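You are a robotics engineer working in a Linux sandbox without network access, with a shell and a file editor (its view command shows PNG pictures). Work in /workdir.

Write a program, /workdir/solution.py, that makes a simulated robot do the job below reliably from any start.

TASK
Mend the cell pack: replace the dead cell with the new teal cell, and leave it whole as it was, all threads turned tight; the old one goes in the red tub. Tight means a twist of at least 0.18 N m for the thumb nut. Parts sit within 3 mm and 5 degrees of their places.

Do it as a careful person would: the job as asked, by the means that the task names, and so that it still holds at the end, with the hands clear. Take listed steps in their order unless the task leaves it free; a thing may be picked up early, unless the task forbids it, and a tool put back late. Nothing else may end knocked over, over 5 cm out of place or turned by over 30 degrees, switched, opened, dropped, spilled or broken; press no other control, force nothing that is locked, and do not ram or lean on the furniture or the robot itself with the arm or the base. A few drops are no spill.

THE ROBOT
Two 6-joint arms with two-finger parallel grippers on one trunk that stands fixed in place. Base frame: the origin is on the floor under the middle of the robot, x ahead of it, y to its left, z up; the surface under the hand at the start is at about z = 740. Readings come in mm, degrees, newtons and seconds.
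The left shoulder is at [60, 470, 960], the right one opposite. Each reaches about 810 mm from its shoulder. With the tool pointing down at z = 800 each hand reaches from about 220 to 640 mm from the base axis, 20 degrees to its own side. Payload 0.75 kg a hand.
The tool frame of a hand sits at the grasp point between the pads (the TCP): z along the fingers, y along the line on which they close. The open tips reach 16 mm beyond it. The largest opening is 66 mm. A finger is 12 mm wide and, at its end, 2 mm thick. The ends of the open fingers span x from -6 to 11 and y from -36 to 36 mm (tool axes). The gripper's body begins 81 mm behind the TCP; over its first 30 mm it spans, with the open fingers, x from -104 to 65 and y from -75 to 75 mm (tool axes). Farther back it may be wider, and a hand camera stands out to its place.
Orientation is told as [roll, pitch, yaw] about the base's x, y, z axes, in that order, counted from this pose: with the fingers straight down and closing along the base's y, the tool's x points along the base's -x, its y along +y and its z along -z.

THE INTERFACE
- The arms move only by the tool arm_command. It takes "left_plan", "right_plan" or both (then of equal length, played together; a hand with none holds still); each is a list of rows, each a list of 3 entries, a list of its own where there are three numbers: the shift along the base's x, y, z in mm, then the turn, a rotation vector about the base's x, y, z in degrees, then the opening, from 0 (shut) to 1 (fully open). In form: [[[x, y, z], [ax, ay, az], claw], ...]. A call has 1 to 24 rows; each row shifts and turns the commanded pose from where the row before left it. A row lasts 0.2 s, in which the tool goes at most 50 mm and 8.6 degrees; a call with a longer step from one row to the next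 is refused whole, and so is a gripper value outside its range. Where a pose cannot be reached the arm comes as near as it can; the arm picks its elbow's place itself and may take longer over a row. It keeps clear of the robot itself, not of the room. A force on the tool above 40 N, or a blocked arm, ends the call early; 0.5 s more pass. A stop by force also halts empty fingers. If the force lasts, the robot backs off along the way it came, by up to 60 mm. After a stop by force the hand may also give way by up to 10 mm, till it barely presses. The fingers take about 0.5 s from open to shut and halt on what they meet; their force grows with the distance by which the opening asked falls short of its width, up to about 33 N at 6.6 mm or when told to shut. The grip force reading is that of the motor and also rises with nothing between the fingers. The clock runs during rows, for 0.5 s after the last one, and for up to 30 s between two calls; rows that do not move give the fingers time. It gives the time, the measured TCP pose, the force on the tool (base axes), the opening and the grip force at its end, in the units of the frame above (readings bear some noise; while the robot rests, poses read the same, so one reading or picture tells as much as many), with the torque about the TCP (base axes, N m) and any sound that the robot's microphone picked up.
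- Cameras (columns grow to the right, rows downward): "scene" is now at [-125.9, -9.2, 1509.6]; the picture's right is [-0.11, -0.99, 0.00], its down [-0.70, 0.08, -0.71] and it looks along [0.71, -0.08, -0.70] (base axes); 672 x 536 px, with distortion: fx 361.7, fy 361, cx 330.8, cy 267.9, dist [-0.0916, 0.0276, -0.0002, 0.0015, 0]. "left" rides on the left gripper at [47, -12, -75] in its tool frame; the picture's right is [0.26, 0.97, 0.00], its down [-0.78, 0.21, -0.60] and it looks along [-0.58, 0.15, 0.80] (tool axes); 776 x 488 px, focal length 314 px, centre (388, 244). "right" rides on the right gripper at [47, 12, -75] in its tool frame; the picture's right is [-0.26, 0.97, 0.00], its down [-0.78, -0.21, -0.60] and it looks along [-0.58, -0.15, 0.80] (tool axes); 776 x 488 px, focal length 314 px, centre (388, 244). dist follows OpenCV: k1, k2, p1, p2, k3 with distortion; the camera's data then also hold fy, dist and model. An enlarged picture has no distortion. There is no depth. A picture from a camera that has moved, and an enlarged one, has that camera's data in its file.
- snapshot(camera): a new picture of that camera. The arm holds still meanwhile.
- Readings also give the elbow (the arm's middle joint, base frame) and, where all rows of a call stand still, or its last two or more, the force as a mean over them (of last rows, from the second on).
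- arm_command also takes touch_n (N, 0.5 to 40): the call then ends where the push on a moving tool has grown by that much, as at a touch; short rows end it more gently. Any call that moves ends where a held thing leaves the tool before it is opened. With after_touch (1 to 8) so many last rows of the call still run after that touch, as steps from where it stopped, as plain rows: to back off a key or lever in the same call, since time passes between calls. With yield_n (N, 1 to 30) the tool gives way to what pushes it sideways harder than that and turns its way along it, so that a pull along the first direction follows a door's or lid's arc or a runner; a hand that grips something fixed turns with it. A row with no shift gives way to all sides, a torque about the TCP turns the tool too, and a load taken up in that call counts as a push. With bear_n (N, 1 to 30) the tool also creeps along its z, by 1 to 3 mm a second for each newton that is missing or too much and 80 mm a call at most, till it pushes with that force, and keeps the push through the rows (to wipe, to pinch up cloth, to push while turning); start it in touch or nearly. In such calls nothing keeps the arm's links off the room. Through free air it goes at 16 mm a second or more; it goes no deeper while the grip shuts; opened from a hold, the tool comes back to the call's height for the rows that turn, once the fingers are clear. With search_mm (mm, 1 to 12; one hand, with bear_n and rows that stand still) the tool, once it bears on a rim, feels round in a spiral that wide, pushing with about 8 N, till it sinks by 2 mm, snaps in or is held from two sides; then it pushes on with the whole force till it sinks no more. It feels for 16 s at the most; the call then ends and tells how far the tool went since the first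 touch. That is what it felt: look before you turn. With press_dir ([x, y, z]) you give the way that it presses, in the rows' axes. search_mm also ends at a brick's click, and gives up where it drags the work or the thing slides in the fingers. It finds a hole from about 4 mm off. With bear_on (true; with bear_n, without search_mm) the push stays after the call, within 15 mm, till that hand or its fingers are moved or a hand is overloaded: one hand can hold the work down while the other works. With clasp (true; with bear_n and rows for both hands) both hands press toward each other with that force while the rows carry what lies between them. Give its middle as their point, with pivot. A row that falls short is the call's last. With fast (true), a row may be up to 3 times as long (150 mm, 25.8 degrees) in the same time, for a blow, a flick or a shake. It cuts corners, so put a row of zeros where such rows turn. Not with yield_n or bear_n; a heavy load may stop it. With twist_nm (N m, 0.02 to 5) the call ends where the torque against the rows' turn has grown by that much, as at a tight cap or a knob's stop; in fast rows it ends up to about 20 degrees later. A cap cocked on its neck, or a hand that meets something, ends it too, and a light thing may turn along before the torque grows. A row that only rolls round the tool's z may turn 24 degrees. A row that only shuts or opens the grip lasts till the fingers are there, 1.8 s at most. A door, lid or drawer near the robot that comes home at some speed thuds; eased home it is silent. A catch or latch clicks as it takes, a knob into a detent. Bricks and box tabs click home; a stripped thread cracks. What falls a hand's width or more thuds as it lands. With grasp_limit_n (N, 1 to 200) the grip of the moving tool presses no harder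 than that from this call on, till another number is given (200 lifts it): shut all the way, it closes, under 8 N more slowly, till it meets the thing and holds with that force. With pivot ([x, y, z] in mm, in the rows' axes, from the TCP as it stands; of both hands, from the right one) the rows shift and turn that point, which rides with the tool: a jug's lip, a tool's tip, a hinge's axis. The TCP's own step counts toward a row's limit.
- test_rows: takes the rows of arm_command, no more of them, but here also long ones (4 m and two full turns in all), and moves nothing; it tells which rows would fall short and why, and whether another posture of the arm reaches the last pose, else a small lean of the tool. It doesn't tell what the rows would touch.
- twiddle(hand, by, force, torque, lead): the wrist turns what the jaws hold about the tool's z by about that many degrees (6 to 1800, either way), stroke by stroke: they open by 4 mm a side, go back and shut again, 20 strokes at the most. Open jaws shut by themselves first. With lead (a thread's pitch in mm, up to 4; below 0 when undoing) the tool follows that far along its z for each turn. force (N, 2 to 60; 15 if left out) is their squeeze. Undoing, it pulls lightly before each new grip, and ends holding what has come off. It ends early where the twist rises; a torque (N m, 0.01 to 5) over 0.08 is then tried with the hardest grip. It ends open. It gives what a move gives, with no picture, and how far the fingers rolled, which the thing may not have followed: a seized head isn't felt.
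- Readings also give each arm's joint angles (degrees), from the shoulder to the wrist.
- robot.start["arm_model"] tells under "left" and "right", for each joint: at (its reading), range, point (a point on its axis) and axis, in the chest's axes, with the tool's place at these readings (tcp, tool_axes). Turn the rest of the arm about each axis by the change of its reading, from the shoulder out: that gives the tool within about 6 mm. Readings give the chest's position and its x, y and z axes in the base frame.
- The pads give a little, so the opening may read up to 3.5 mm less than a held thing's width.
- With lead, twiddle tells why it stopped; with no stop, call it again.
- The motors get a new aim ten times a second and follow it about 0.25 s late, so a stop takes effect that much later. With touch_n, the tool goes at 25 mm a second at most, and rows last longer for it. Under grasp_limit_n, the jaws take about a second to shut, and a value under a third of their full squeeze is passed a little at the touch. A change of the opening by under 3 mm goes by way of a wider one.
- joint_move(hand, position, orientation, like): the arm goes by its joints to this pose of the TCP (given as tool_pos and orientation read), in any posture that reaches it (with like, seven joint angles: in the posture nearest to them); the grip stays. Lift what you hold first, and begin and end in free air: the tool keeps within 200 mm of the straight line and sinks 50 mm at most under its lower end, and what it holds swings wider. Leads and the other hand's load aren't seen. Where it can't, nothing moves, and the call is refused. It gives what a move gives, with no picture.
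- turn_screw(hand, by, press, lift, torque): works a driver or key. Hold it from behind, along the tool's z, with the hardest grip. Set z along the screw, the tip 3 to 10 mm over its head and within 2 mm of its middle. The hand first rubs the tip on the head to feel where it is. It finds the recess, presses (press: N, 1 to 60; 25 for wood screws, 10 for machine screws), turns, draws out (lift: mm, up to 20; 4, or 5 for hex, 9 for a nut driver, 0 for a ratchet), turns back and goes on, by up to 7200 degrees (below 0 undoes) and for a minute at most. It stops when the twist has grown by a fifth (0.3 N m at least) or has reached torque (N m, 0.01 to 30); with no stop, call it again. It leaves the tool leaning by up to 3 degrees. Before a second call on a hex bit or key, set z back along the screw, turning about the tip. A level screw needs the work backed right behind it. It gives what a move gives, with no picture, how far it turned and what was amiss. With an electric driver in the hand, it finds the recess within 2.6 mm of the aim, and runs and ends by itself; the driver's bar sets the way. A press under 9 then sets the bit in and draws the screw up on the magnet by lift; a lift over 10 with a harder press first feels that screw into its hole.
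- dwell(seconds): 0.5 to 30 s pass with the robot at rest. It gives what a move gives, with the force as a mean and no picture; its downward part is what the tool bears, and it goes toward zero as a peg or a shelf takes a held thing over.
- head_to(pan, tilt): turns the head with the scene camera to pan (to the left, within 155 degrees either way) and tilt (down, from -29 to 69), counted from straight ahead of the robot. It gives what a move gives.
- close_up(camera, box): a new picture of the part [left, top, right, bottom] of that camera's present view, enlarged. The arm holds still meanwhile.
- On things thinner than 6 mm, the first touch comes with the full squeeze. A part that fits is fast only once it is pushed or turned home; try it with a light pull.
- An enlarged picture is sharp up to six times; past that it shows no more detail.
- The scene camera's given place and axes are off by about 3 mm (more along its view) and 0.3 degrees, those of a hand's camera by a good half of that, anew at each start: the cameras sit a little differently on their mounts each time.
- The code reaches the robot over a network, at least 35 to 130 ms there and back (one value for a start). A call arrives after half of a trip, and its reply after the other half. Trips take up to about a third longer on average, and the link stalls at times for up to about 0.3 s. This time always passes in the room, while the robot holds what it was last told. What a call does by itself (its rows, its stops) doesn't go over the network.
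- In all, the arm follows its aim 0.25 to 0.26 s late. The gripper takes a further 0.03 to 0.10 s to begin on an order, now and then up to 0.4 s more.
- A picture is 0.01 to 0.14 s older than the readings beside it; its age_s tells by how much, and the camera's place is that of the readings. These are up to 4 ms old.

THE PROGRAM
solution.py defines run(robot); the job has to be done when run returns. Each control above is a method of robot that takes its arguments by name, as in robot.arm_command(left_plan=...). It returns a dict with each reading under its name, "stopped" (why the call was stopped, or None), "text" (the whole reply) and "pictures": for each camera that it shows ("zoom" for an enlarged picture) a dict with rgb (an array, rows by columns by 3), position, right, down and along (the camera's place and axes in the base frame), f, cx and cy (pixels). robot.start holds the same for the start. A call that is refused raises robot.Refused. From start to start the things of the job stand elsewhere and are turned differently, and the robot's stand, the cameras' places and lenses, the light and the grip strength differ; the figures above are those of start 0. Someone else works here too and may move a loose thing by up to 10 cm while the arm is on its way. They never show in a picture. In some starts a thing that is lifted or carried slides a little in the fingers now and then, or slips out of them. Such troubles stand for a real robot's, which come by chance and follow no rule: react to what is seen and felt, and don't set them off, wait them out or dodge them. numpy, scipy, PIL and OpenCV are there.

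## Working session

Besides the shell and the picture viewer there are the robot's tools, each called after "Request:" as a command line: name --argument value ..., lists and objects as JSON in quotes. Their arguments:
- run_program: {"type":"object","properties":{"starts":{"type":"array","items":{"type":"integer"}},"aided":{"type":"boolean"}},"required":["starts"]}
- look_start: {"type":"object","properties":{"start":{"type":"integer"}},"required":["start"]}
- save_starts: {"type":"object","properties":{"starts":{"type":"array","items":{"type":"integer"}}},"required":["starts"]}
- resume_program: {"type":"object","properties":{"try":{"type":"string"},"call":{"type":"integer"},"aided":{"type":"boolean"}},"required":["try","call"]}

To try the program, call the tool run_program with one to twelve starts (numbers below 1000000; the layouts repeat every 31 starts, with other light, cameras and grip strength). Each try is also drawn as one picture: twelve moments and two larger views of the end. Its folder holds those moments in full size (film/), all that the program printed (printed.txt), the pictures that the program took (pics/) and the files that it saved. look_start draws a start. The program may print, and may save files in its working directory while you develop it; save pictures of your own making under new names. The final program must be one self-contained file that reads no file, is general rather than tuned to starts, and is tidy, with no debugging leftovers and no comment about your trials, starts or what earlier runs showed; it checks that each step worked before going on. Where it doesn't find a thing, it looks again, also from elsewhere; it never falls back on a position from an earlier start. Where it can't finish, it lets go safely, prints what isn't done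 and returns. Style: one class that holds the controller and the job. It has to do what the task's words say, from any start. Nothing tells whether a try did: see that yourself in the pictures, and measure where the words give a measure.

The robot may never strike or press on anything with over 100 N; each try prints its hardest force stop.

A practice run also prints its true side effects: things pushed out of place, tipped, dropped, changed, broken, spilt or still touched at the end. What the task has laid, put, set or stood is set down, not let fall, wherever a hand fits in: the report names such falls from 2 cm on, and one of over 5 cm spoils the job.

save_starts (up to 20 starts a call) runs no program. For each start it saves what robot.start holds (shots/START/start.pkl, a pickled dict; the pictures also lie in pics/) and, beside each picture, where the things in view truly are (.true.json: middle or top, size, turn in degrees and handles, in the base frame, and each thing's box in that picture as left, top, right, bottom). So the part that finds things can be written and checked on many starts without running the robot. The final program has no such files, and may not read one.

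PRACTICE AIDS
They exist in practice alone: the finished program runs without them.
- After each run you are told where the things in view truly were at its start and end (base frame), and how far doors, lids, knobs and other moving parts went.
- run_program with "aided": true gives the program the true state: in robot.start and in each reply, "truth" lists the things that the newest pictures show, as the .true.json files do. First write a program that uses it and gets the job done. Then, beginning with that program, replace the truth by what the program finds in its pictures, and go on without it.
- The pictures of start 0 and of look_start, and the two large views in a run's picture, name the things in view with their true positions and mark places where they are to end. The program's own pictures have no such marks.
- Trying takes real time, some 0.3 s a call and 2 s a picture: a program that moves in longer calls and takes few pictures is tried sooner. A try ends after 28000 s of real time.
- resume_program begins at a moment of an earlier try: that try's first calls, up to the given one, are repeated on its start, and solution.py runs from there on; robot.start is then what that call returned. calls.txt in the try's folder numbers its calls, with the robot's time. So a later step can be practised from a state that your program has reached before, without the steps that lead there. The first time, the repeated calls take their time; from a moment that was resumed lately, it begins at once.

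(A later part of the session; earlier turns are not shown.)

View /tmp/a.png

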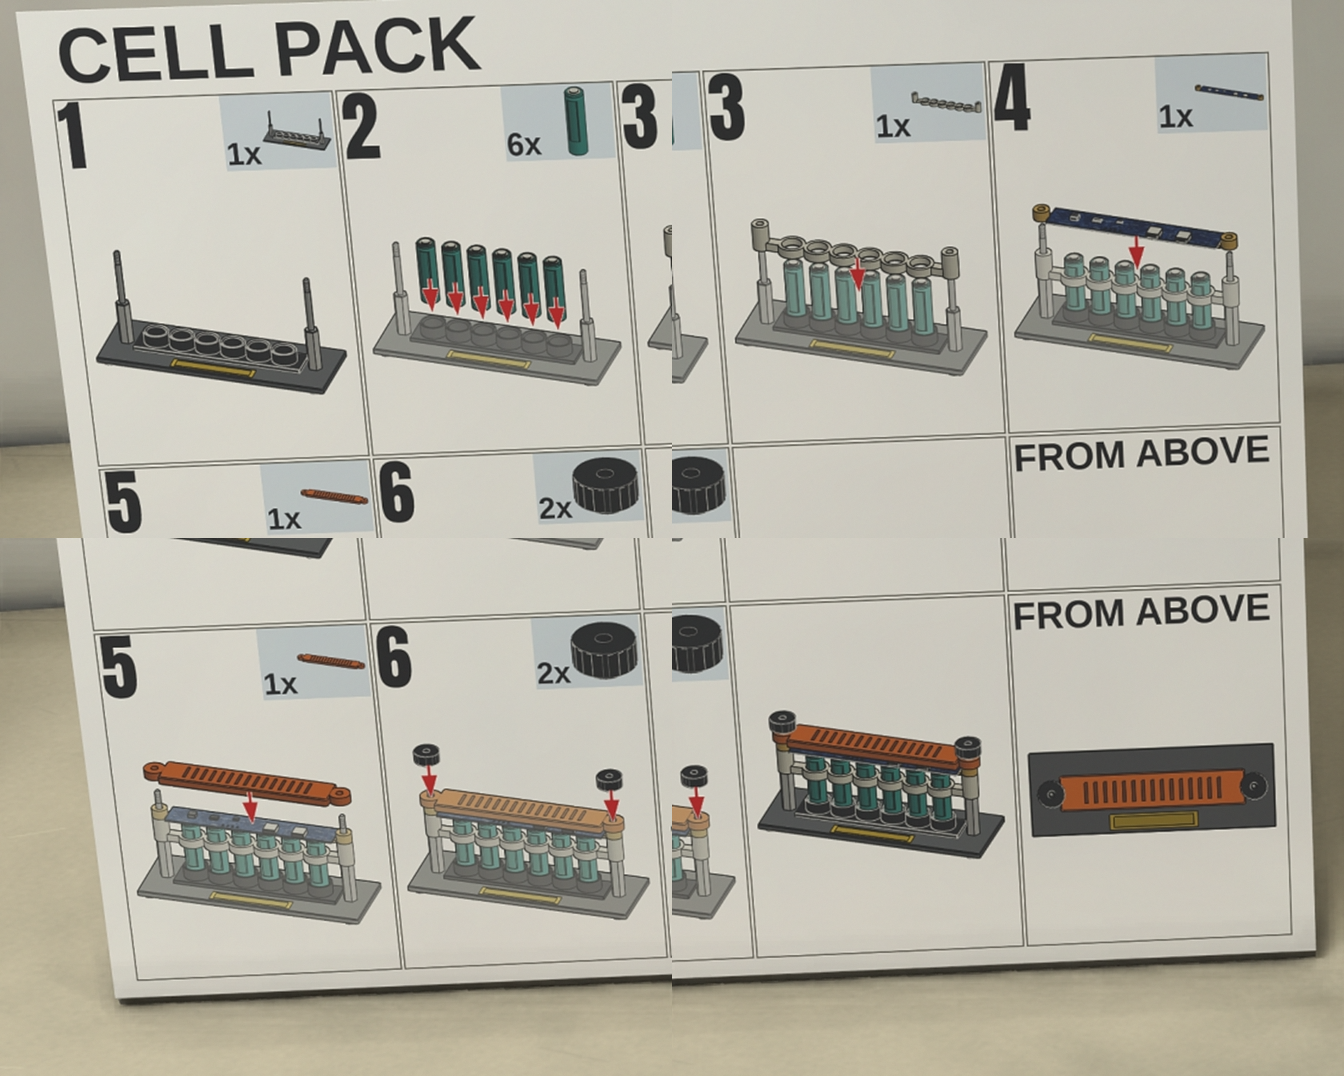

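View /tmp/b.png

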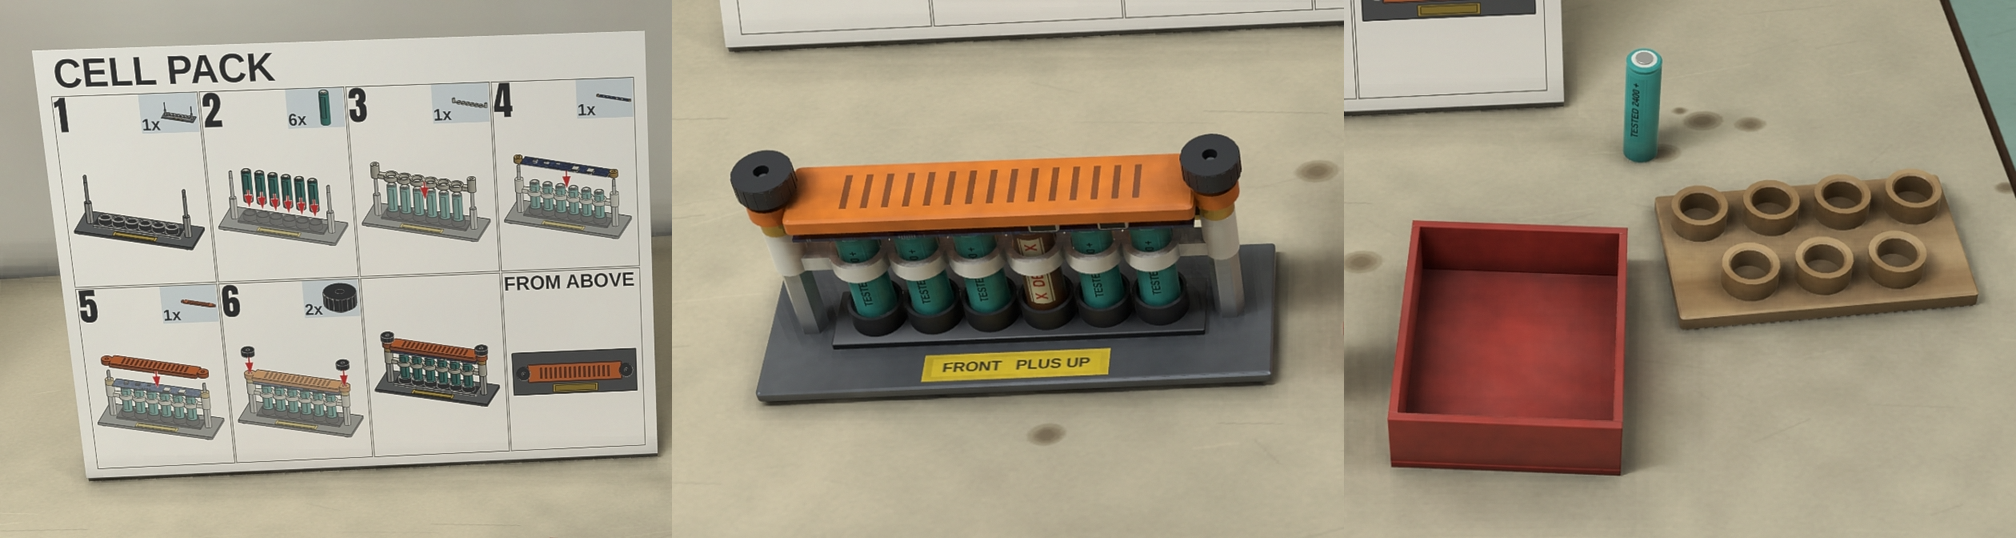

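```bash
cd /workdir && cat > summ2.py <<'E'
import json,pickle,numpy as np
L=np.array([60,470.]);R=np.array([60,-470.])
def d(p): p=np.array(p[:2]); return f"{np.linalg.norm(p-L):.0f}/{np.linalg.norm(p-R):.0f}"
for s in range(31):
    th={}
    for c in ['scene','left','right']:
        for t in json.load(open(f'shots/{s}/pics/000_{c}.true.json'))['things']:
            th[(t['name'],tuple(t.get('centre',t.get('top'))))]=t
    st=pickle.load(open(f'shots/{s}/start.pkl','rb'))
    b=[t for t in th.values() if t['name']=='cell pack base'][0]
    c=np.array(b['centre']);yaw=np.radians(b['yaw']);u=np.array([np.cos(yaw),np.sin(yaw),0])
    out=f"{s}: yaw {b['yaw']} nutL {d(c-95.5*u)} mid {d(c)} nutR {d(c+95.5*u)}"
    for t in th.values():
        if t['name']=='teal cell' and np.linalg.norm(np.array(t['centre'])-c)>85: out+=f" new {d(t['centre'])} z{t['foot_top_z']}"
    for t in th.values():
        if t['name']=='reject tub': out+=f" tub {d(t['centre'])}"
        if t['name']=='cell holder' and s<3: out+=str(t)
    p=st['pictures']
    out+=f" f {p['scene']['f']:.0f} {p['left']['f']:.0f} {p['right']['f']:.0f} cam {p['scene']['position']} sh {st['arm_model']['left']['point'][1]} {st['chest position']} {p['scene']['rgb'].shape[:2]} {p['left']['rgb'].shape[:2]}"
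    print(out)
E
python3 summ2.py
```

```text
0: yaw -93.0 nutL 524/843 mid 570/762 nutR 627/685 new 873/688 z[740.0, 805.0] tub 719/616 f 362 314 314 cam [-125.9   -9.2 1509.6] sh [60.0, 470.0, 0.0] [-0.1, 0.0, 960.0] (536, 672) (488, 776)
1: yaw -75.0 nutL 529/937 mid 584/875 nutR 650/821 new 705/607 z[740.0, 805.0] tub 622/578{'name': 'cell holder', 'centre': [587.0, -28.0, 750.0], 'size': [146.0, 84.0, 21.0], 'yaw': -90.0, 'tilt': 0, 'foot_top_z': [740.0, 761.0], 'box': [413, 242, 512, 301]} f 322 314 314 cam [-124.5   17.2 1514.8] sh [60.0, 470.0, 0.0] [0.2, 0.0, 960.2] (536, 672) (488, 776)
2: yaw -110.0 nutL 548/797 mid 576/705 nutR 617/615 new 751/641 z[749.0, 814.0] tub 679/470{'name': 'cell holder', 'centre': [576.0, -135.0, 750.0], 'size': [146.0, 84.0, 21.0], 'yaw': -91.0, 'tilt': 0, 'foot_top_z': [740.0, 761.0], 'box': [365, 221, 475, 290]} f 348 314 314 cam [-1.2600e+02  8.0000e-01  1.5085e+03] sh [60.0, 470.0, 0.0] [0.0, -0.0, 960.0] (536, 672) (488, 776)
3: yaw -79.0 nutL 465/854 mid 527/784 nutR 598/719 new 685/743 z[740.0, 805.0] tub 679/470 f 294 314 314 cam [-133.7   16.  1499.4] sh [60.0, 470.0, 0.0] [0.1, -0.1, 960.0] (536, 672) (488, 776)
4: yaw -56.0 nutL 394/729 mid 488/682 nutR 582/646 new 615/543 z[740.0, 805.0] tub 769/403 f 276 314 314 cam [-1.2300e+02  2.0000e-01  1.5142e+03] sh [60.0, 470.0, 0.0] [-0.1, 0.1, 960.0] (536, 672) (488, 776)
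5: yaw -106.0 nutL 471/893 mid 487/801 nutR 521/709 new 679/823 z[740.0, 805.0] tub 622/578 f 365 314 314 cam [-123.9   17.7 1516.4] sh [60.0, 470.0, 0.0] [-0.0, 0.0, 959.9] (536, 672) (488, 776)
6: yaw -79.0 nutL 445/750 mid 521/678 nutR 603/613 new 702/688 z[740.0, 805.0] tub 679/470 f 275 314 314 cam [-121.4    6.2 1518. ] sh [60.0, 470.0, 0.0] [0.1, -0.2, 959.8] (536, 672) (488, 776)
7: yaw -102.0 nutL 452/760 mid 500/669 nutR 560/579 new 705/567 z[740.0, 805.0] tub 769/403 f 353 314 314 cam [-134.5  -17.4 1498.7] sh [60.0, 470.0, 0.0] [0.1, 0.1, 960.2] (536, 672) (488, 776)
8: yaw -76.0 nutL 470/828 mid 539/763 nutR 615/704 new 747/676 z[740.0, 805.0] tub 636/507 f 346 314 314 cam [-138.6   10.5 1492.3] sh [60.0, 470.0, 0.0] [-0.1, 0.1, 960.2] (536, 672) (488, 776)
9: yaw -43.0 nutL 419/823 mid 512/801 nutR 606/790 new 658/670 z[740.0, 805.0] tub 679/470 f 367 314 314 cam [-136.3   10.4 1494.8] sh [60.0, 470.0, 0.0] [-0.1, 0.1, 959.9] (536, 672) (488, 776)
10: yaw -122.0 nutL 567/938 mid 551/842 nutR 552/747 new 665/705 z[740.0, 805.0] tub 704/505 f 366 314 314 cam [-127.2   -4.2 1506.7] sh [60.0, 470.0, 0.0] [-0.1, -0.1, 960.0] (536, 672) (488, 776)
11: yaw -131.0 nutL 531/772 mid 530/678 nutR 545/583 new 750/589 z[740.0, 805.0] tub 716/459 f 288 314 314 cam [-130.2    2.6 1501.9] sh [60.0, 470.0, 0.0] [0.1, 0.2, 960.1] (536, 672) (488, 776)
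12: yaw -99.0 nutL 442/906 mid 466/817 nutR 508/728 new 615/794 z[740.0, 805.0] tub 662/540 f 292 314 314 cam [-133.    16.5 1500.5] sh [60.0, 470.0, 0.0] [-0.0, 0.1, 960.0] (536, 672) (488, 776)
13: yaw -68.0 nutL 463/882 mid 533/825 nutR 610/776 new 685/717 z[740.0, 805.0] tub 624/594 f 320 314 314 cam [-121.6   -7.1 1517.8] sh [60.0, 470.0, 0.0] [0.1, -0.1, 960.0] (536, 672) (488, 776)
14: yaw -95.0 nutL 458/802 mid 508/716 nutR 570/632 new 715/614 z[740.0, 805.0] tub 724/435 f 369 314 314 cam [-134.9    7.9 1496.2] sh [60.0, 470.0, 0.0] [0.1, 0.0, 960.0] (536, 672) (488, 776)
15: yaw -89.0 nutL 507/731 mid 574/653 nutR 648/581 new 728/654 z[740.0, 805.0] tub 769/403 f 275 314 314 cam [-123.6   15.9 1516.1] sh [60.0, 470.0, 0.0] [-0.2, -0.1, 960.1] (536, 672) (488, 776)
16: yaw -145.0 nutL 498/982 mid 436/896 nutR 388/813 new 410/672 z[740.0, 805.0] tub 647/533 f 328 314 314 cam [-131.4   12.7 1501.6] sh [60.0, 470.0, 0.0] [-0.2, -0.1, 960.0] (536, 672) (488, 776)
17: yaw -117.0 nutL 524/786 mid 543/691 nutR 577/597 new 648/835 z[740.0, 805.0] tub 679/470 f 304 314 314 cam [-128.9   16.8 1506.7] sh [60.0, 470.0, 0.0] [0.1, 0.0, 960.0] (536, 672) (488, 776)
18: yaw -124.0 nutL 598/903 mid 586/807 nutR 590/712 new 835/748 z[740.0, 805.0] tub 677/625 f 326 314 314 cam [-139.5   19.5 1493.5] sh [60.0, 470.0, 0.0] [0.0, -0.1, 960.1] (536, 672) (488, 776)
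19: yaw -62.0 nutL 425/800 mid 510/749 nutR 598/707 new 720/823 z[740.0, 805.0] tub 704/505 f 305 314 314 cam [-1.2990e+02  3.0000e-01  1.5022e+03] sh [60.0, 470.0, 0.0] [-0.2, 0.0, 959.9] (536, 672) (488, 776)
20: yaw -37.0 nutL 383/759 mid 479/742 nutR 574/737 new 602/641 z[740.0, 805.0] tub 636/507 f 319 314 314 cam [-144.5   26.6 1490.9] sh [60.0, 470.0, 0.0] [-0.1, -0.2, 960.0] (536, 672) (488, 776)
21: yaw -76.0 nutL 448/670 mid 535/600 nutR 624/538 new 688/667 z[740.0, 805.0] tub 769/403 f 358 314 314 cam [-1.3200e+02 -9.0000e-01  1.4992e+03] sh [60.0, 470.0, 0.0] [0.2, -0.0, 960.0] (536, 672) (488, 776)
22: yaw -128.0 nutL 557/945 mid 530/849 nutR 520/754 new 746/731 z[749.0, 814.0] tub 692/576 f 357 314 314 cam [-130.8    8.2 1501.5] sh [60.0, 470.0, 0.0] [0.0, 0.0, 960.2] (536, 672) (488, 776)
23: yaw -109.0 nutL 527/998 mid 520/905 nutR 531/813 new 513/689 z[740.0, 805.0] tub 611/557 f 314 314 314 cam [-137.3   14.1 1494.4] sh [60.0, 470.0, 0.0] [0.2, 0.0, 960.1] (536, 672) (488, 776)
24: yaw -52.0 nutL 471/883 mid 556/851 nutR 643/829 new 764/561 z[740.0, 805.0] tub 662/540 f 298 314 314 cam [-142.4   19.9 1490.6] sh [60.0, 470.0, 0.0] [0.2, -0.0, 960.0] (536, 672) (488, 776)
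25: yaw -122.0 nutL 463/781 mid 477/685 nutR 508/590 new 599/812 z[740.0, 805.0] tub 679/470 f 309 314 314 cam [-140.     3.1 1490. ] sh [60.0, 470.0, 0.0] [-0.0, -0.1, 959.9] (536, 672) (488, 776)
26: yaw -116.0 nutL 435/906 mid 432/810 nutR 450/715 new 622/800 z[740.0, 805.0] tub 593/547 f 297 314 314 cam [-129.2   16.7 1506.1] sh [60.0, 470.0, 0.0] [0.1, 0.1, 959.9] (536, 672) (488, 776)
27: yaw -70.0 nutL 498/819 mid 574/764 nutR 655/717 new 719/632 z[740.0, 805.0] tub 687/477 f 322 314 314 cam [-140.2  -13.9 1491.2] sh [60.0, 470.0, 0.0] [-0.1, -0.1, 960.2] (536, 672) (488, 776)
28: yaw -135.0 nutL 434/887 mid 404/797 nutR 395/708 new 598/805 z[740.0, 805.0] tub 636/507 f 372 314 314 cam [-132.5   21.5 1502.9] sh [60.0, 470.0, 0.0] [-0.0, 0.1, 959.9] (536, 672) (488, 776)
29: yaw -57.0 nutL 459/675 mid 554/633 nutR 649/603 new 743/596 z[740.0, 805.0] tub 769/403 f 318 314 314 cam [-142.7  -15.5 1489. ] sh [60.0, 470.0, 0.0] [-0.0, -0.2, 959.9] (536, 672) (488, 776)
30: yaw -150.0 nutL 552/958 mid 489/873 nutR 439/791 new 567/772 z[740.0, 805.0] tub 593/547 f 301 314 314 cam [-130.4   33.7 1513.4] sh [60.0, 470.0, 0.0] [0.0, 0.2, 960.0] (536, 672) (488, 776)
```

View /workdir/runs/003_start0/film.png

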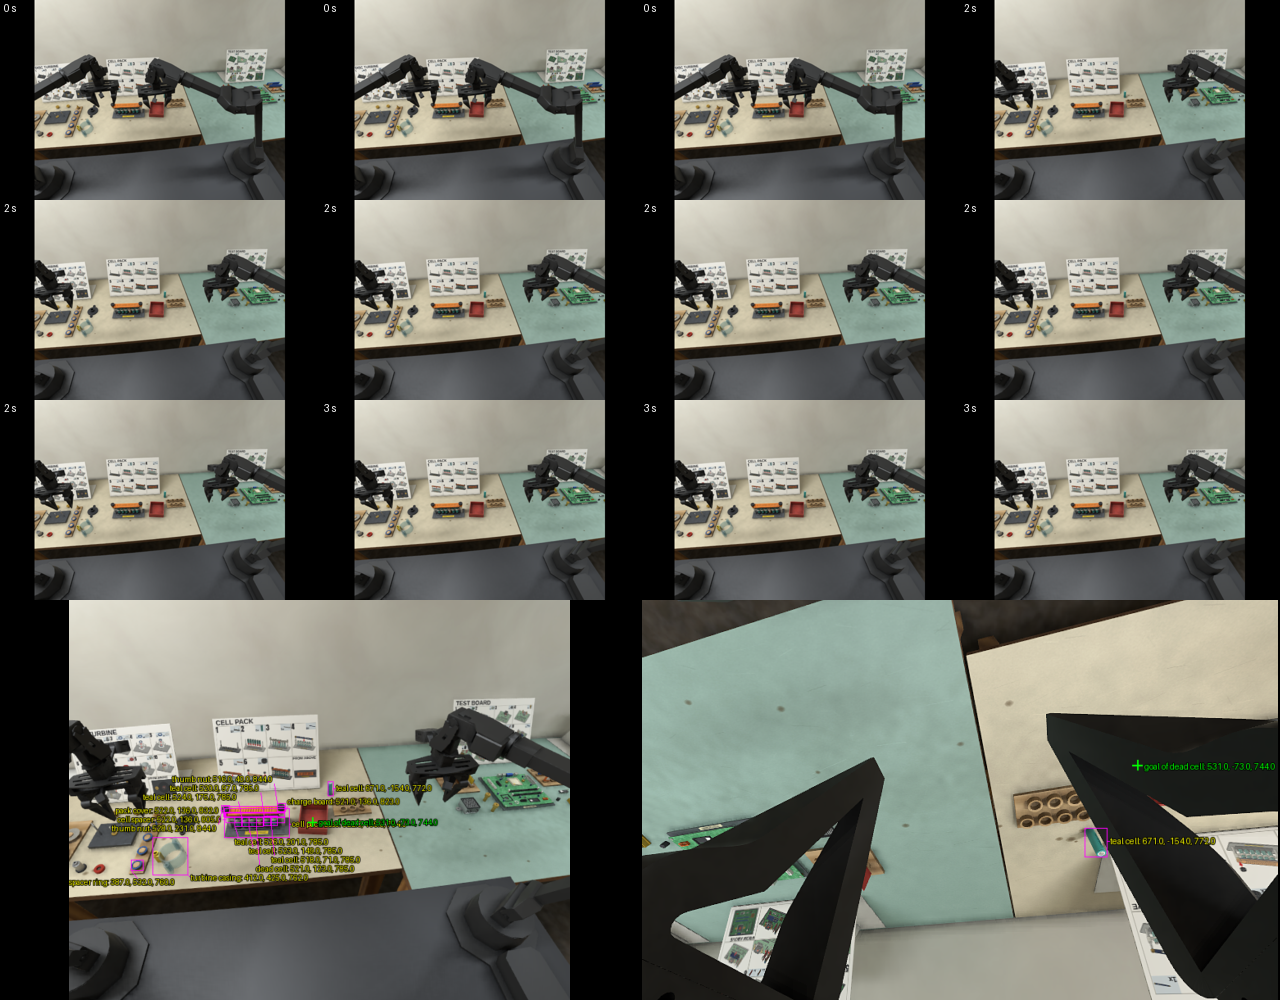

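```bash
cd /workdir && cat > lib0.py <<'E'
import numpy as np, pickle
from scipy.spatial.transform import Rotation as Rot
R0=np.diag([-1.,1,-1])
def rpy(o): return Rot.from_euler('xyz',o,degrees=True).as_matrix()@R0
def rv(v): return Rot.from_rotvec(v,degrees=True).as_matrix()
def vr(R): return Rot.from_matrix(R).as_rotvec(degrees=True)
np.set_printoptions(precision=2,suppress=True,linewidth=200)
class B:
    def __init__(s,robot):
        s.robot=robot; s.r=robot.start; s.claw={'left':1,'right':1}; s.log=[]
    def pose(s,h): return np.array(s.r[h+'_tool_pos']),rpy(s.r[h+'_orientation'])
    def cmd(s,h,rows,**k):
        s.r=s.robot.arm_command(**{h+'_plan':[[list(map(float,a)),list(map(float,b)),float(c)] for a,b,c in rows]},**k)
        if s.r['stopped']: print('STOPPED',s.r['stopped'])
        return s.r
    def rel(s,h,d,w=(0,0,0),step=30,**k):
        d=np.array(d,float);w=np.array(w,float)
        n=int(max(1,np.ceil(np.linalg.norm(d)/step),np.ceil(np.linalg.norm(w)/8)))
        left=n
        while left:
            m=min(24,left); left-=m
            s.cmd(h,[(d/n,w/n,s.claw[h])]*m,**k)
            if s.r['stopped']: break
    def go(s,h,p,R,it=1,**k):
        for i in range(it):
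            p0,Rc=s.pose(h)
            s.rel(h,np.array(p)-p0,vr(R@Rc.T),**k)
    def grip(s,h,c,**k):
        s.claw[h]=c; s.cmd(h,[((0,0,0),(0,0,0),c)]*2,**k)
    def show(s,h,tag=''):
        r=s.r; print(tag,r['t'],r[h+'_tool_pos'],r[h+'_orientation'],'F',r[h+'_contact_force'],r[h+'_moment'],'o',r[h+'_opening'],r[h+'_grip_force'],r[h+'_joint angles'])
    def snap(s,cam,tag='',box=None):
        r=s.robot.snapshot(camera=cam) if box is None else s.robot.close_up(camera=cam,box=[int(x) for x in box])
        p=list(r['pictures'].values())[0]
        s.log.append(dict(tag=tag,cam=cam,pic=p,r={k:v for k,v in s.r.items() if k!='pictures'},truth=r.get('truth')))
        return p
    def zoom(s,P,tag='',w=112):
        c=s.scene
        d=np.array(P)-c['position']; x=d@c['right']/(d@c['along']); y=d@c['down']/(d@c['along'])
        r2=x*x+y*y; k=1+c['dist'][0]*r2+c['dist'][1]*r2*r2
        u=c['cx']+c['f']*x*k; v=c['cy']+c['f']*y*k
        return s.snap('scene',tag,[u-w/2,v-w*.4,u+w/2,v+w*.4])
    def save(s): pickle.dump(s.log,open('log.pkl','wb'))
E
cat > solution.py <<'E'
from lib0 import *
import os,time
def run(robot):
    print(os.getcwd(), os.listdir('.'))
    b=B(robot); b.scene=robot.start['pictures']['scene']
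    base=[t for t in robot.start['truth'] if t['name']=='cell pack base'][0]; print(base)
    c=np.array(base['centre']); yaw=base['yaw']; u=np.array([np.cos(np.radians(yaw)),np.sin(np.radians(yaw)),0])
    b.go('right',[290,-330,1070],rpy([0,0,0]))
    b.go('left',[300,400,1070],rpy([0,0,0]))
    b.zoom(c,'clear')
    h='left'
    def at(p,z): return np.array([p[0],p[1],z])
    for tag,p,y in [('hi',at(c,950),yaw+90),('mid',at(c,890),yaw+90),('nutL',at(c-95.5*u,890),yaw+90),('nutR',at(c+95.5*u,890),yaw+90),('nutR2',at(c+95.5*u,890),yaw+180),('along2',at(c,890),yaw+180),('x',at(c,890),yaw+90),('along',at(c,890),yaw),('nutL2',at(c-95.5*u,890),yaw)]:
        print('goal',p,y)
        for i in range(4):
            b.go(h,p,rpy([0,0,y])); b.show(h,tag)
        b.snap(h,tag); b.zoom(at(c,840),tag)
    t=time.time()
    for ax in range(3):
        for d in [1]*6+[-1]*12+[1]*6:
            v=np.zeros(3);v[ax]=d
            b.rel(h,v); b.show(h,f'{ax} {d}')
    print(time.time()-t)
    b.save()
E
```

```text
(no output)
```

Request:
run_program --starts '[12]' --aided true

```text
start 12: the program crashed; ended at 0 s after 0 calls; force stops 0; side effects: none; picture: runs/004_start12/film.png
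truly, at the start (base frame, mm): cell pack base middle [465.0, 239.0, 794.0], turned -99.0 degrees; teal cell middle [475.0, 303.0, 785.0], turned -99.0 degrees; teal cell middle [471.0, 278.0, 785.0], turned -99.0 degrees; teal cell middle [467.0, 252.0, 785.0], turned -99.0 degrees; teal cell middle [575.0, 134.0, 772.0], turned 104.0 degrees; teal cell middle [458.0, 201.0, 785.0], turned -99.0 degrees; teal cell middle [454.0, 175.0, 785.0], turned -99.0 degrees; cell spacer middle [465.0, 239.0, 805.0], turned -99.0 degrees; charge board middle [464.0, 239.0, 823.0], turned -99.0 degrees; pack cover middle [465.0, 239.0, 832.0], turned -99.0 degrees; thumb nut middle [480.0, 334.0, 844.0], turned -99.0 degrees; thumb nut middle [449.0, 144.0, 844.0], turned -99.0 degrees; dead cell middle [463.0, 226.0, 785.0], turned -99.0 degrees; red tub top [432.0, -78.0, 744.0], turned -90.0 degrees; reject tub middle [432.0, -78.0, 757.0], turned -90.0 degrees; cell holder middle [587.0, -78.0, 750.0], turned -90.0 degrees
truly, at the end (base frame, mm): cell pack base middle [465.0, 239.0, 794.0], turned -99.0 degrees; teal cell middle [475.0, 303.0, 785.0], turned -99.0 degrees; teal cell middle [471.0, 278.0, 785.0], turned -99.0 degrees; teal cell middle [467.0, 252.0, 785.0], turned -99.0 degrees; teal cell middle [575.0, 134.0, 772.0], turned 104.0 degrees; teal cell middle [458.0, 201.0, 785.0], turned -99.0 degrees; teal cell middle [454.0, 175.0, 785.0], turned -99.0 degrees; cell spacer middle [465.0, 239.0, 805.0], turned -99.0 degrees; charge board middle [464.0, 239.0, 823.0], turned -99.0 degrees; pack cover middle [465.0, 239.0, 832.0], turned -99.0 degrees; thumb nut middle [480.0, 334.0, 844.0], turned -99.0 degrees; thumb nut middle [449.0, 144.0, 844.0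], turned -99.0 degrees; dead cell middle [463.0, 226.0, 785.0], turned -99.0 degrees; red tub top [432.0, -78.0, 744.0], turned -90.0 degrees; reject tub middle [432.0, -78.0, 757.0], turned -90.0 degrees; cell holder middle [587.0, -78.0, 750.0], turned -90.0 degrees
Traceback (most recent call last):
  File "solution.py", line 1, in <module>
    from lib0 import *
ModuleNotFoundError: No module named 'lib0'
```

```bash
cd /workdir && sed -i 1d solution.py && cat lib0.py solution.py > /tmp/s.py && cp /tmp/s.py solution.py
```

```text
(no output)
```

Request:
run_program --starts '[12]' --aided true

```text
start 12: the program ran to its end; ended at 102 s after 129 calls; force stops 0; side effects: none; picture: runs/005_start12/film.png
truly, at the start (base frame, mm): cell pack base middle [465.0, 239.0, 794.0], turned -99.0 degrees; teal cell middle [475.0, 303.0, 785.0], turned -99.0 degrees; teal cell middle [471.0, 278.0, 785.0], turned -99.0 degrees; teal cell middle [467.0, 252.0, 785.0], turned -99.0 degrees; teal cell middle [575.0, 134.0, 772.0], turned 104.0 degrees; teal cell middle [458.0, 201.0, 785.0], turned -99.0 degrees; teal cell middle [454.0, 175.0, 785.0], turned -99.0 degrees; cell spacer middle [465.0, 239.0, 805.0], turned -99.0 degrees; charge board middle [464.0, 239.0, 823.0], turned -99.0 degrees; pack cover middle [465.0, 239.0, 832.0], turned -99.0 degrees; thumb nut middle [480.0, 334.0, 844.0], turned -99.0 degrees; thumb nut middle [449.0, 144.0, 844.0], turned -99.0 degrees; dead cell middle [463.0, 226.0, 785.0], turned -99.0 degrees; red tub top [432.0, -78.0, 744.0], turned -90.0 degrees; reject tub middle [432.0, -78.0, 757.0], turned -90.0 degrees; cell holder middle [587.0, -78.0, 750.0], turned -90.0 degrees
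truly, at the end (base frame, mm): cell pack base middle [465.0, 239.0, 794.0], turned -99.0 degrees; teal cell middle [475.0, 303.0, 785.0], turned -99.0 degrees; teal cell middle [471.0, 278.0, 785.0], turned -99.0 degrees; teal cell middle [467.0, 252.0, 785.0], turned -99.0 degrees; teal cell middle [575.0, 134.0, 772.0], turned 104.0 degrees; teal cell middle [458.0, 201.0, 785.0], turned -99.0 degrees; teal cell middle [454.0, 175.0, 785.0], turned -99.0 degrees; cell spacer middle [465.0, 239.0, 805.0], turned -99.0 degrees; charge board middle [464.0, 239.0, 823.0], turned -99.0 degrees; pack cover middle [465.0, 239.0, 832.0], turned -99.0 degrees; thumb nut middle [480.0, 334.0, 844.0], turned -99.0 degrees; thumb nut middle [449.0, 144.0, 844.0], turned -99.0 degrees; dead cell middle [463.0, 226.0, 785.0], turned -99.0 degrees; red tub top [432.0, -78.0, 744.0], turned -90.0 degrees; turbine casing middle [412.0, 575.0, 762.0], turned 180.0 degrees; turbine cover middle [577.0, 565.0, 751.0], turned 0.0 degrees
.01] o 65.9 0.1 [18.1, 20.6, 0.0, 92.1, 0.0, 66.1, -80.9]
2 -1 89.8 [480.0, 332.4, 904.3] [1.2, -0.3, -99.0] F [7.6, -3.4, -0.9] [0.05, 0.14, 0.05] o 65.9 0.0 [18.1, 20.6, 0.0, 92.1, 0.0, 66.1, -81.0]
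2 -1 90.6 [480.0, 332.4, 904.3] [1.2, -0.3, -99.0] F [6.1, -1.9, 0.8] [0.08, 0.3, 0.02] o 65.9 0.1 [18.1, 20.6, 0.0, 92.2, 0.0, 66.1, -81.0]
2 -1 91.4 [480.1, 332.4, 904.3] [1.2, -0.3, -99.0] F [2.7, -1.3, 0.4] [0.08, 0.33, 0.05] o 65.9 0.0 [18.1, 20.6, 0.0, 92.2, 0.0, 66.0, -81.0]
2 -1 92.2 [480.3, 332.4, 904.3] [1.3, -0.3, -99.0] F [4.9, -2.2, 1.1] [0.08, 0.35, 0.01] o 65.9 0.0 [18.1, 20.6, 0.0, 92.2, 0.0, 65.9, -81.0]
2 -1 93.0 [480.7, 332.3, 904.3] [1.4, -0.3, -99.0] F [5.5, -1.8, 1.0] [0.09, 0.33, 0.03] o 65.9 0.1 [18.1, 20.6, 0.0, 92.2, 0.0, 65.8, -81.0]
2 -1 93.7 [481.0, 332.3, 903.5] [1.6, -0.3, -99.0] F [6.3, -2.6, 2.6] [0.14, 0.3, -0.03] o 65.9 0.0 [18.1, 20.6, 0.0, 92.3, 0.0, 65.5, -81.0]
2 -1 94.5 [481.2, 332.3, 903.3] [1.7, -0.4, -99.0] F [6.6, -2.7, 1.7] [0.08, 0.32, 0.0] o 65.9 0.1 [18.1, 20.6, 0.0, 92.4, 0.0, 65.4, -81.0]
2 -1 95.3 [481.5, 332.2, 903.2] [1.8, -0.4, -99.0] F [5.4, -1.8, 2.8] [0.1, 0.32, -0.01] o 65.9 0.0 [18.1, 20.6, 0.0, 92.4, 0.0, 65.2, -81.0]
2 -1 96.1 [482.0, 332.1, 903.2] [1.9, -0.4, -99.0] F [5.1, -1.3, 2.8] [0.08, 0.35, 0.01] o 65.9 0.0 [18.1, 20.6, 0.0, 92.4, 0.0, 65.1, -81.0]
2 -1 96.8 [481.9, 332.1, 903.0] [1.9, -0.4, -99.0] F [4.1, -1.2, 2.5] [0.1, 0.33, 0.0] o 65.9 0.0 [18.1, 20.6, 0.0, 92.5, 0.0, 65.0, -81.0]
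2 -1 97.6 [481.4, 332.2, 901.4] [1.9, -0.4, -99.0] F [6.2, -1.6, 2.3] [0.15, 0.33, 0.0] o 65.9 0.0 [18.1, 20.6, 0.0, 92.8, 0.0, 64.7, -81.0]
2 1 98.4 [481.4, 332.3, 901.3] [1.9, -0.4, -99.0] F [0.8, -1.1, 0.7] [0.03, 0.09, 0.01] o 65.9 0.0 [18.1, 20.6, 0.0, 92.8, 0.0, 64.7, -81.0]
2 1 99.2 [481.3, 332.3, 901.2] [1.9, -0.4, -99.0] F [0.7, -0.2, -0.4] [-0.03, -0.1, 0.0] o 65.9 0.1 [18.1, 20.6, 0.0, 92.8, 0.0, 64.7, -81.0]
2 1 100.0 [481.3, 332.3, 901.2] [1.9, -0.4, -99.0] F [-2.1, 0.8, -1.7] [-0.11, -0.29, -0.01] o 65.9 0.2 [18.1, 20.6, 0.0, 92.8, 0.0, 64.7, -81.0]
2 1 100.7 [481.0, 332.4, 901.4] [1.8, -0.4, -99.0] F [-3.0, -0.1, -2.7] [-0.13, -0.33, -0.02] o 65.9 0.1 [18.1, 20.6, 0.0, 92.8, 0.0, 64.8, -81.0]
2 1 101.5 [480.5, 332.6, 901.5] [1.6, -0.3, -99.0] F [-3.4, 0.9, -2.0] [-0.1, -0.33, -0.02] o 65.9 0.0 [18.1, 20.6, 0.0, 92.8, 0.0, 65.0, -81.0]
2 1 102.3 [479.7, 332.9, 901.7] [1.4, -0.3, -99.0] F [-4.3, 1.0, -2.9] [-0.1, -0.28, -0.05] o 65.9 0.1 [18.1, 20.6, 0.0, 92.8, 0.0, 65.2, -81.0]
25.44244146347046
```

```bash
cd /workdir && head -75 runs/005_start12/printed.txt | cut -c1-170; ls runs/005_start12
```

```text
/workdir/runs/005_start12 ['.link', 'solution.py', 'printed.txt', 'pics']
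{'name': 'cell pack base', 'centre': [465.0, 239.0, 794.0], 'size': [232.0, 80.0, 108.0], 'yaw': -99.0, 'tilt': 0, 'foot_top_z': [740.0, 848.0]}
goal [465. 239. 950.] -9.0
hi 6.8 [460.8, 244.4, 948.6] [-0.3, -0.2, -8.4] F [-10.5, 6.2, -2.1] [-0.13, -0.14, 0.04] o 65.9 0.1 [29.3, 21.8, 0.0, 81.3, 0.2, 76.6, 20.9]
hi 7.5 [465.1, 238.1, 949.1] [-0.2, -0.2, -9.1] F [-11.7, 7.7, -3.3] [-0.15, -0.33, 0.0] o 65.9 0.0 [29.7, 23.2, 0.0, 79.1, 0.1, 77.5, 20.5]
hi 8.4 [466.0, 237.6, 950.2] [0.1, 0.1, -9.1] F [-11.8, 8.6, -3.2] [-0.23, -0.23, -0.02] o 65.9 0.1 [29.8, 23.6, 0.0, 78.2, -0.1, 78.4, 20.7]
hi 9.2 [466.0, 237.6, 950.1] [0.2, 0.1, -9.1] F [4.5, -2.9, 2.0] [-0.05, 0.08, -0.01] o 65.9 0.1 [29.8, 23.6, 0.0, 78.2, -0.1, 78.4, 20.7]
goal [465. 239. 890.] -9.0
mid 10.6 [462.5, 240.1, 897.7] [0.0, -0.4, -9.2] F [1.8, -1.4, 4.4] [0.16, 0.23, 0.03] o 65.9 0.2 [29.8, 25.4, 0.0, 85.8, -0.1, 68.5, 20.6]
mid 11.3 [463.9, 239.2, 886.0] [0.1, -0.1, -9.2] F [-4.4, 2.4, 2.6] [0.13, 0.29, 0.0] o 65.9 0.0 [29.8, 26.7, 0.0, 85.9, -0.1, 67.4, 20.6]
mid 12.1 [464.9, 238.6, 887.1] [0.1, 0.1, -8.9] F [-11.1, 6.3, -1.3] [-0.15, -0.29, -0.05] o 65.9 0.0 [29.8, 27.0, 0.0, 85.2, -0.1, 67.9, 20.9]
mid 12.9 [464.8, 238.5, 887.4] [-0.1, 0.2, -9.0] F [-8.7, 3.5, -2.0] [-0.07, -0.27, 0.02] o 65.9 0.0 [29.7, 27.0, 0.0, 85.2, 0.2, 68.1, 20.6]
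goal [479.94 333.32 890.  ] -9.0
nutL 14.5 [481.4, 331.5, 880.4] [-0.1, 1.8, -9.0] F [14.3, -4.9, -1.8] [0.21, 0.32, -0.02] o 65.9 0.0 [18.0, 24.5, 0.0, 90.9, 0.4, 66.5, 8.9]
nutL 15.3 [480.3, 334.3, 889.5] [0.3, 0.1, -9.1] F [14.7, -4.9, -1.2] [0.05, 0.28, 0.0] o 65.9 0.0 [18.0, 22.4, 0.0, 92.2, -0.3, 65.5, 9.0]
nutL 16.1 [479.5, 333.1, 889.6] [-0.3, -0.1, -8.7] F [13.6, -4.7, -1.6] [0.08, 0.39, 0.01] o 65.9 0.0 [17.9, 22.1, 0.0, 92.7, 0.3, 65.0, 9.0]
nutL 16.9 [479.5, 333.3, 889.6] [-0.3, -0.2, -9.1] F [2.9, -1.6, -5.5] [-0.15, -0.31, 0.06] o 65.9 0.1 [17.9, 22.1, 0.0, 92.8, 0.3, 65.0, 8.7]
goal [450.06 144.68 890.  ] -9.0
nutR 19.1 [452.8, 147.4, 901.4] [0.2, -1.9, -8.9] F [-12.0, 10.0, -1.5] [-0.22, -0.19, -0.02] o 65.9 0.0 [39.9, 33.1, 0.0, 72.0, -1.2, 73.5, 31.3]
nutR 19.9 [450.3, 144.2, 889.9] [0.3, 0.1, -8.8] F [-12.3, 10.5, -2.1] [-0.17, -0.31, -0.02] o 65.9 0.1 [39.9, 35.0, 0.0, 70.9, -0.2, 74.4, 31.2]
nutR 20.7 [449.8, 143.9, 888.7] [0.2, 0.2, -9.2] F [5.2, -5.0, 3.5] [0.26, 0.19, 0.02] o 65.9 0.0 [39.9, 35.0, 0.0, 71.0, -0.1, 74.3, 30.7]
nutR 21.4 [449.7, 144.1, 888.5] [0.2, 0.2, -9.3] F [1.1, -1.1, 0.2] [-0.05, -0.12, -0.01] o 65.9 0.1 [39.9, 35.0, 0.0, 71.1, 0.0, 74.2, 30.6]
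goal [450.06 144.68 890.  ] 81.0
nutR2 24.6 [449.5, 146.9, 890.9] [0.2, -1.6, 81.3] F [-9.1, 7.8, -1.9] [-0.22, -0.11, -0.03] o 65.9 0.0 [40.2, 35.0, 0.0, 70.6, -1.3, 75.4, 121.7]
nutR2 25.4 [449.7, 142.2, 890.3] [0.0, -0.3, 80.9] F [4.8, -5.8, 2.0] [0.28, 0.2, 0.03] o 65.9 0.0 [40.2, 35.0, 0.0, 70.7, -0.2, 74.4, 121.1]
nutR2 26.2 [450.3, 145.1, 888.7] [0.2, -0.4, 80.9] F [7.0, -5.8, 1.8] [0.25, 0.15, -0.03] o 65.9 0.1 [39.9, 35.0, 0.0, 71.1, -0.2, 74.3, 120.8]
nutR2 27.0 [449.3, 145.9, 883.9] [0.4, -0.1, 80.9] F [9.6, -9.4, 0.0] [0.25, 0.18, -0.01] o 65.9 0.0 [39.7, 35.0, 0.0, 72.0, 0.2, 73.4, 120.6]
goal [465. 239. 890.] 81.0
along2 28.7 [463.7, 237.7, 885.6] [1.2, 0.2, 81.3] F [12.6, -8.3, -2.0] [0.25, 0.27, 0.01] o 65.9 0.0 [29.6, 27.5, 0.0, 84.7, 0.7, 68.8, 110.7]
along2 29.6 [466.2, 239.9, 891.0] [-0.4, 0.1, 80.9] F [13.4, -8.3, 0.0] [0.11, 0.33, 0.02] o 65.9 0.1 [29.5, 26.4, 0.0, 85.4, 0.0, 67.7, 110.4]
along2 30.4 [465.4, 240.2, 890.1] [-0.3, 0.2, 80.9] F [8.3, -5.1, -3.4] [-0.13, -0.34, 0.01] o 65.9 0.0 [29.5, 26.3, 0.0, 85.7, 0.2, 67.6, 110.3]
along2 31.1 [465.2, 240.2, 890.2] [-0.3, 0.2, 80.9] F [1.8, -0.5, -4.1] [-0.1, -0.33, -0.02] o 65.9 0.1 [29.5, 26.3, 0.0, 85.7, 0.2, 67.7, 110.3]
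goal [465. 239. 890.] -9.0
x 34.3 [465.0, 235.7, 903.2] [-1.6, 1.5, -8.5] F [-12.2, 6.7, -1.3] [-0.19, -0.24, 0.07] o 65.9 0.1 [29.2, 26.6, 0.0, 82.7, 2.1, 71.7, 20.0]
x 35.2 [467.1, 239.6, 892.2] [-0.4, -0.1, -9.1] F [0.2, 0.6, 3.1] [0.08, 0.29, 0.0] o 65.9 0.1 [29.4, 26.6, 0.0, 84.8, 0.3, 68.4, 20.1]
x 36.0 [465.0, 239.6, 889.7] [0.1, 0.0, -9.0] F [3.6, -1.4, 4.2] [0.14, 0.32, -0.02] o 65.9 0.0 [29.7, 26.6, 0.0, 85.3, -0.1, 68.1, 20.6]
x 36.7 [464.6, 239.3, 889.5] [0.1, 0.0, -9.0] F [1.4, 0.2, 4.3] [0.05, 0.2, -0.01] o 65.9 0.0 [29.7, 26.6, 0.0, 85.3, -0.1, 68.1, 20.7]
goal [465. 239. 890.] -99.0
along 39.9 [461.9, 238.7, 889.3] [-1.0, -0.5, -99.1] F [-3.3, 2.4, 1.5] [0.11, 0.04, 0.01] o 65.9 0.0 [29.6, 26.7, 0.0, 85.3, 0.8, 68.8, -69.9]
along 40.7 [463.1, 240.5, 889.3] [-0.8, -0.1, -99.4] F [-8.8, 5.6, 1.1] [0.1, 0.34, 0.01] o 65.9 0.0 [29.6, 26.7, 0.0, 85.3, 0.3, 68.7, -70.0]
along 41.4 [466.3, 239.5, 889.4] [0.3, 0.1, -98.8] F [-3.0, 3.1, 1.7] [0.12, 0.28, 0.01] o 65.9 0.1 [29.7, 26.7, 0.0, 85.3, -0.3, 67.8, -69.1]
along 42.2 [466.2, 239.2, 889.5] [0.3, 0.1, -98.8] F [-4.5, 3.8, 0.2] [0.01, 0.11, 0.03] o 65.9 0.1 [29.7, 26.7, 0.0, 85.2, -0.3, 67.8, -69.0]
goal [479.94 333.32 890.  ] -99.0
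nutL2 43.8 [478.1, 330.4, 877.6] [-1.4, 0.3, -99.2] F [13.9, -5.5, -2.5] [0.17, 0.26, -0.03] o 65.9 0.1 [18.5, 24.0, 0.0, 92.2, -0.1, 65.2, -80.7]
nutL2 44.5 [480.5, 333.5, 887.6] [-0.2, 0.0, -99.1] F [6.8, -2.8, -4.6] [-0.05, -0.36, -0.01] o 65.9 0.0 [18.0, 22.7, 0.0, 92.2, 0.0, 65.3, -81.1]
nutL2 45.3 [480.0, 333.6, 889.2] [-0.3, 0.0, -99.0] F [4.3, -1.6, -6.2] [-0.01, -0.35, -0.04] o 65.9 0.2 [17.9, 22.5, 0.0, 92.2, 0.0, 65.6, -81.1]
nutL2 46.1 [480.3, 333.5, 892.5] [0.1, -0.1, -99.0] F [12.6, -4.7, -2.7] [0.11, 0.31, 0.04] o 65.9 0.0 [17.9, 22.1, 0.0, 92.2, 0.1, 65.6, -81.1]
0 1 47.0 [480.3, 333.8, 893.2] [0.4, -0.2, -99.0] F [8.9, -2.4, -3.4] [-0.02, 0.08, 0.03] o 65.9 0.1 [17.9, 21.8, 0.0, 92.5, 0.1, 65.3, -81.1]
0 1 47.9 [480.4, 333.8, 893.4] [0.4, -0.2, -99.0] F [2.8, -0.9, -4.8] [-0.02, -0.13, 0.04] o 65.9 0.2 [17.9, 21.8, 0.0, 92.5, 0.1, 65.3, -81.1]
0 1 48.6 [481.7, 333.2, 895.7] [0.7, -0.2, -99.0] F [-3.2, 1.6, -5.4] [-0.08, -0.31, 0.01] o 65.9 0.1 [17.9, 21.8, 0.0, 92.0, 0.1, 65.5, -81.1]
0 1 49.4 [482.4, 333.2, 896.3] [0.8, -0.2, -99.0] F [-4.9, 0.1, -4.7] [-0.1, -0.3, 0.03] o 65.9 0.1 [17.9, 21.8, 0.0, 91.9, 0.1, 65.5, -81.1]
0 1 50.2 [484.6, 333.0, 898.4] [1.0, -0.3, -99.0] F [-5.1, 2.0, -4.0] [-0.09, -0.37, 0.0] o 65.9 0.0 [17.9, 21.8, 0.0, 91.5, 0.1, 65.7, -81.2]
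0 1 51.0 [485.8, 332.5, 900.2] [1.3, -0.3, -99.0] F [-7.0, 1.7, -3.0] [-0.09, -0.24, 0.04] o 65.9 0.0 [17.9, 21.7, 0.0, 91.1, 0.1, 65.8, -81.2]
0 -1 51.8 [486.0, 332.5, 900.3] [1.3, -0.3, -99.0] F [-2.5, 0.2, -2.2] [-0.08, -0.19, 0.0] o 65.9 0.0 [17.8, 21.7, 0.0, 91.1, 0.1, 65.9, -81.2]
0 -1 52.5 [486.0, 332.6, 900.4] [1.3, -0.3, -99.0] F [9.1, -2.8, 0.9] [0.03, 0.07, -0.03] o 65.9 0.1 [17.8, 21.7, 0.0, 91.1, 0.1, 65.9, -81.2]
0 -1 53.3 [484.4, 333.1, 899.5] [1.1, -0.3, -99.0] F [10.4, -2.6, -0.7] [0.05, 0.16, 0.0] o 65.9 0.1 [17.8, 21.7, 0.0, 91.3, 0.1, 65.9, -81.2]
0 -1 54.1 [484.1, 333.1, 898.9] [0.9, -0.2, -99.0] F [10.8, -3.4, 0.0] [0.06, 0.28, 0.02] o 65.9 0.0 [17.8, 21.7, 0.0, 91.5, 0.1, 65.8, -81.2]
0 -1 54.9 [483.9, 333.2, 898.7] [0.9, -0.2, -99.0] F [10.8, -3.7, 0.2] [0.12, 0.31, -0.01] o 65.9 0.2 [17.8, 21.7, 0.0, 91.5, 0.1, 65.8, -81.2]
0 -1 55.6 [481.8, 334.0, 896.5] [0.6, -0.2, -99.0] F [12.6, -4.1, -0.1] [0.14, 0.34, -0.01] o 65.9 0.0 [17.8, 21.7, 0.0, 92.0, 0.1, 65.6, -81.2]
0 -1 56.4 [480.1, 334.6, 894.9] [0.5, -0.2, -99.0] F [12.9, -3.8, -0.8] [0.08, 0.3, -0.01] o 65.9 0.1 [17.8, 21.7, 0.0, 92.4, 0.1, 65.5, -81.2]
0 -1 57.2 [479.6, 334.3, 894.7] [0.4, -0.2, -99.0] F [13.9, -3.7, -1.8] [0.11, 0.31, -0.02] o 65.9 0.1 [17.9, 21.6, 0.0, 92.5, 0.1, 65.4, -81.2]
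0 -1 58.0 [478.7, 334.3, 894.2] [0.4, -0.2, -99.0] F [14.8, -4.7, -0.7] [0.07, 0.33, 0.02] o 65.9 0.1 [17.9, 21.5, 0.0, 92.8, 0.1, 65.3, -81.1]
0 -1 58.7 [477.7, 334.4, 893.9] [0.4, -0.2, -99.0] F [14.1, -5.0, -1.7] [0.11, 0.33, -0.02] o 65.9 0.1 [17.9, 21.3, 0.0, 93.1, 0.1, 65.2, -81.1]
0 -1 59.5 [476.6, 333.9, 894.1] [0.4, -0.2, -99.0] F [14.3, -4.1, -0.9] [0.07, 0.27, -0.01] o 65.9 0.1 [18.0, 21.2, 0.0, 93.3, 0.1, 65.1, -81.0]
0 -1 60.3 [475.4, 333.5, 895.0] [0.4, -0.2, -99.0] F [13.4, -3.2, -2.2] [0.11, 0.31, -0.03] o 65.9 0.1 [18.2, 20.9, 0.0, 93.6, 0.1, 65.1, -80.9]
0 1 61.1 [475.3, 333.5, 895.1] [0.4, -0.2, -99.0] F [11.8, -3.3, -2.2] [0.07, 0.24, -0.03] o 65.9 0.1 [18.2, 20.9, 0.0, 93.6, 0.1, 65.0, -80.9]
0 1 61.8 [475.3, 333.5, 895.2] [0.5, -0.2, -99.0] F [1.0, 1.0, -3.6] [-0.02, -0.05, 0.01] o 65.9 0.0 [18.2, 20.9, 0.0, 93.6, 0.1, 65.0, -80.9]
0 1 62.6 [475.8, 333.0, 895.7] [0.6, -0.2, -99.0] F [-3.2, 0.2, -5.7] [-0.08, -0.22, 0.0] o 65.9 0.1 [18.2, 20.8, 0.0, 93.5, 0.1, 65.0, -80.9]
0 1 63.4 [476.0, 333.0, 896.0] [0.6, -0.2, -99.0] F [-3.0, 0.4, -5.0] [-0.09, -0.18, 0.0] o 65.9 0.1 [18.2, 20.8, 0.0, 93.5, 0.1, 65.1, -80.9]
0 1 64.2 [477.2, 332.7, 897.7] [0.8, -0.2, -99.0] F [-3.9, 1.0, -5.0] [-0.12, -0.32, -0.01] o 65.9 0.0 [18.2, 20.8, 0.0, 93.1, 0.1, 65.2, -80.9]
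0 1 64.9 [478.7, 332.2, 899.4] [1.1, -0.3, -99.0] F [-4.9, 1.2, -4.7] [-0.08, -0.23, 0.01] o 65.9 0.1 [18.2, 20.8, 0.0, 92.8, 0.1, 65.3, -80.9]
1 1 65.8 [479.1, 332.4, 899.7] [1.1, -0.3, -99.0] F [-3.7, 0.4, -3.2] [-0.1, -0.25, 0.04] o 65.9 0.1 [18.1, 20.8, 0.0, 92.8, 0.1, 65.3, -80.9]
1 1 66.6 [479.9, 333.8, 899.9] [1.2, -0.3, -99.0] F [-1.9, -0.3, -4.0] [-0.07, -0.31, 0.0] o 65.9 0.1 [17.9, 20.8, 0.0, 92.7, 0.0, 65.3, -81.1]
1 1 67.3 [480.5, 335.3, 899.9] [1.2, -0.3, -99.0] F [-2.4, 0.4, -4.5] [-0.09, -0.29, 0.06] o 65.9 0.0 [17.8, 20.8, 0.0, 92.7, 0.0, 65.3, -81.3]
1 1 68.1 [480.7, 335.6, 900.1] [1.2, -0.3, -99.0] F [6.7, -2.1, -0.6] [0.05, 0.04, 0.01] o 65.9 0.0 [17.7, 20.8, 0.0, 92.7, 0.0, 65.3, -81.4]
calls.txt
film
film.png
log.pkl
pics
printed.txt
solution.py
```

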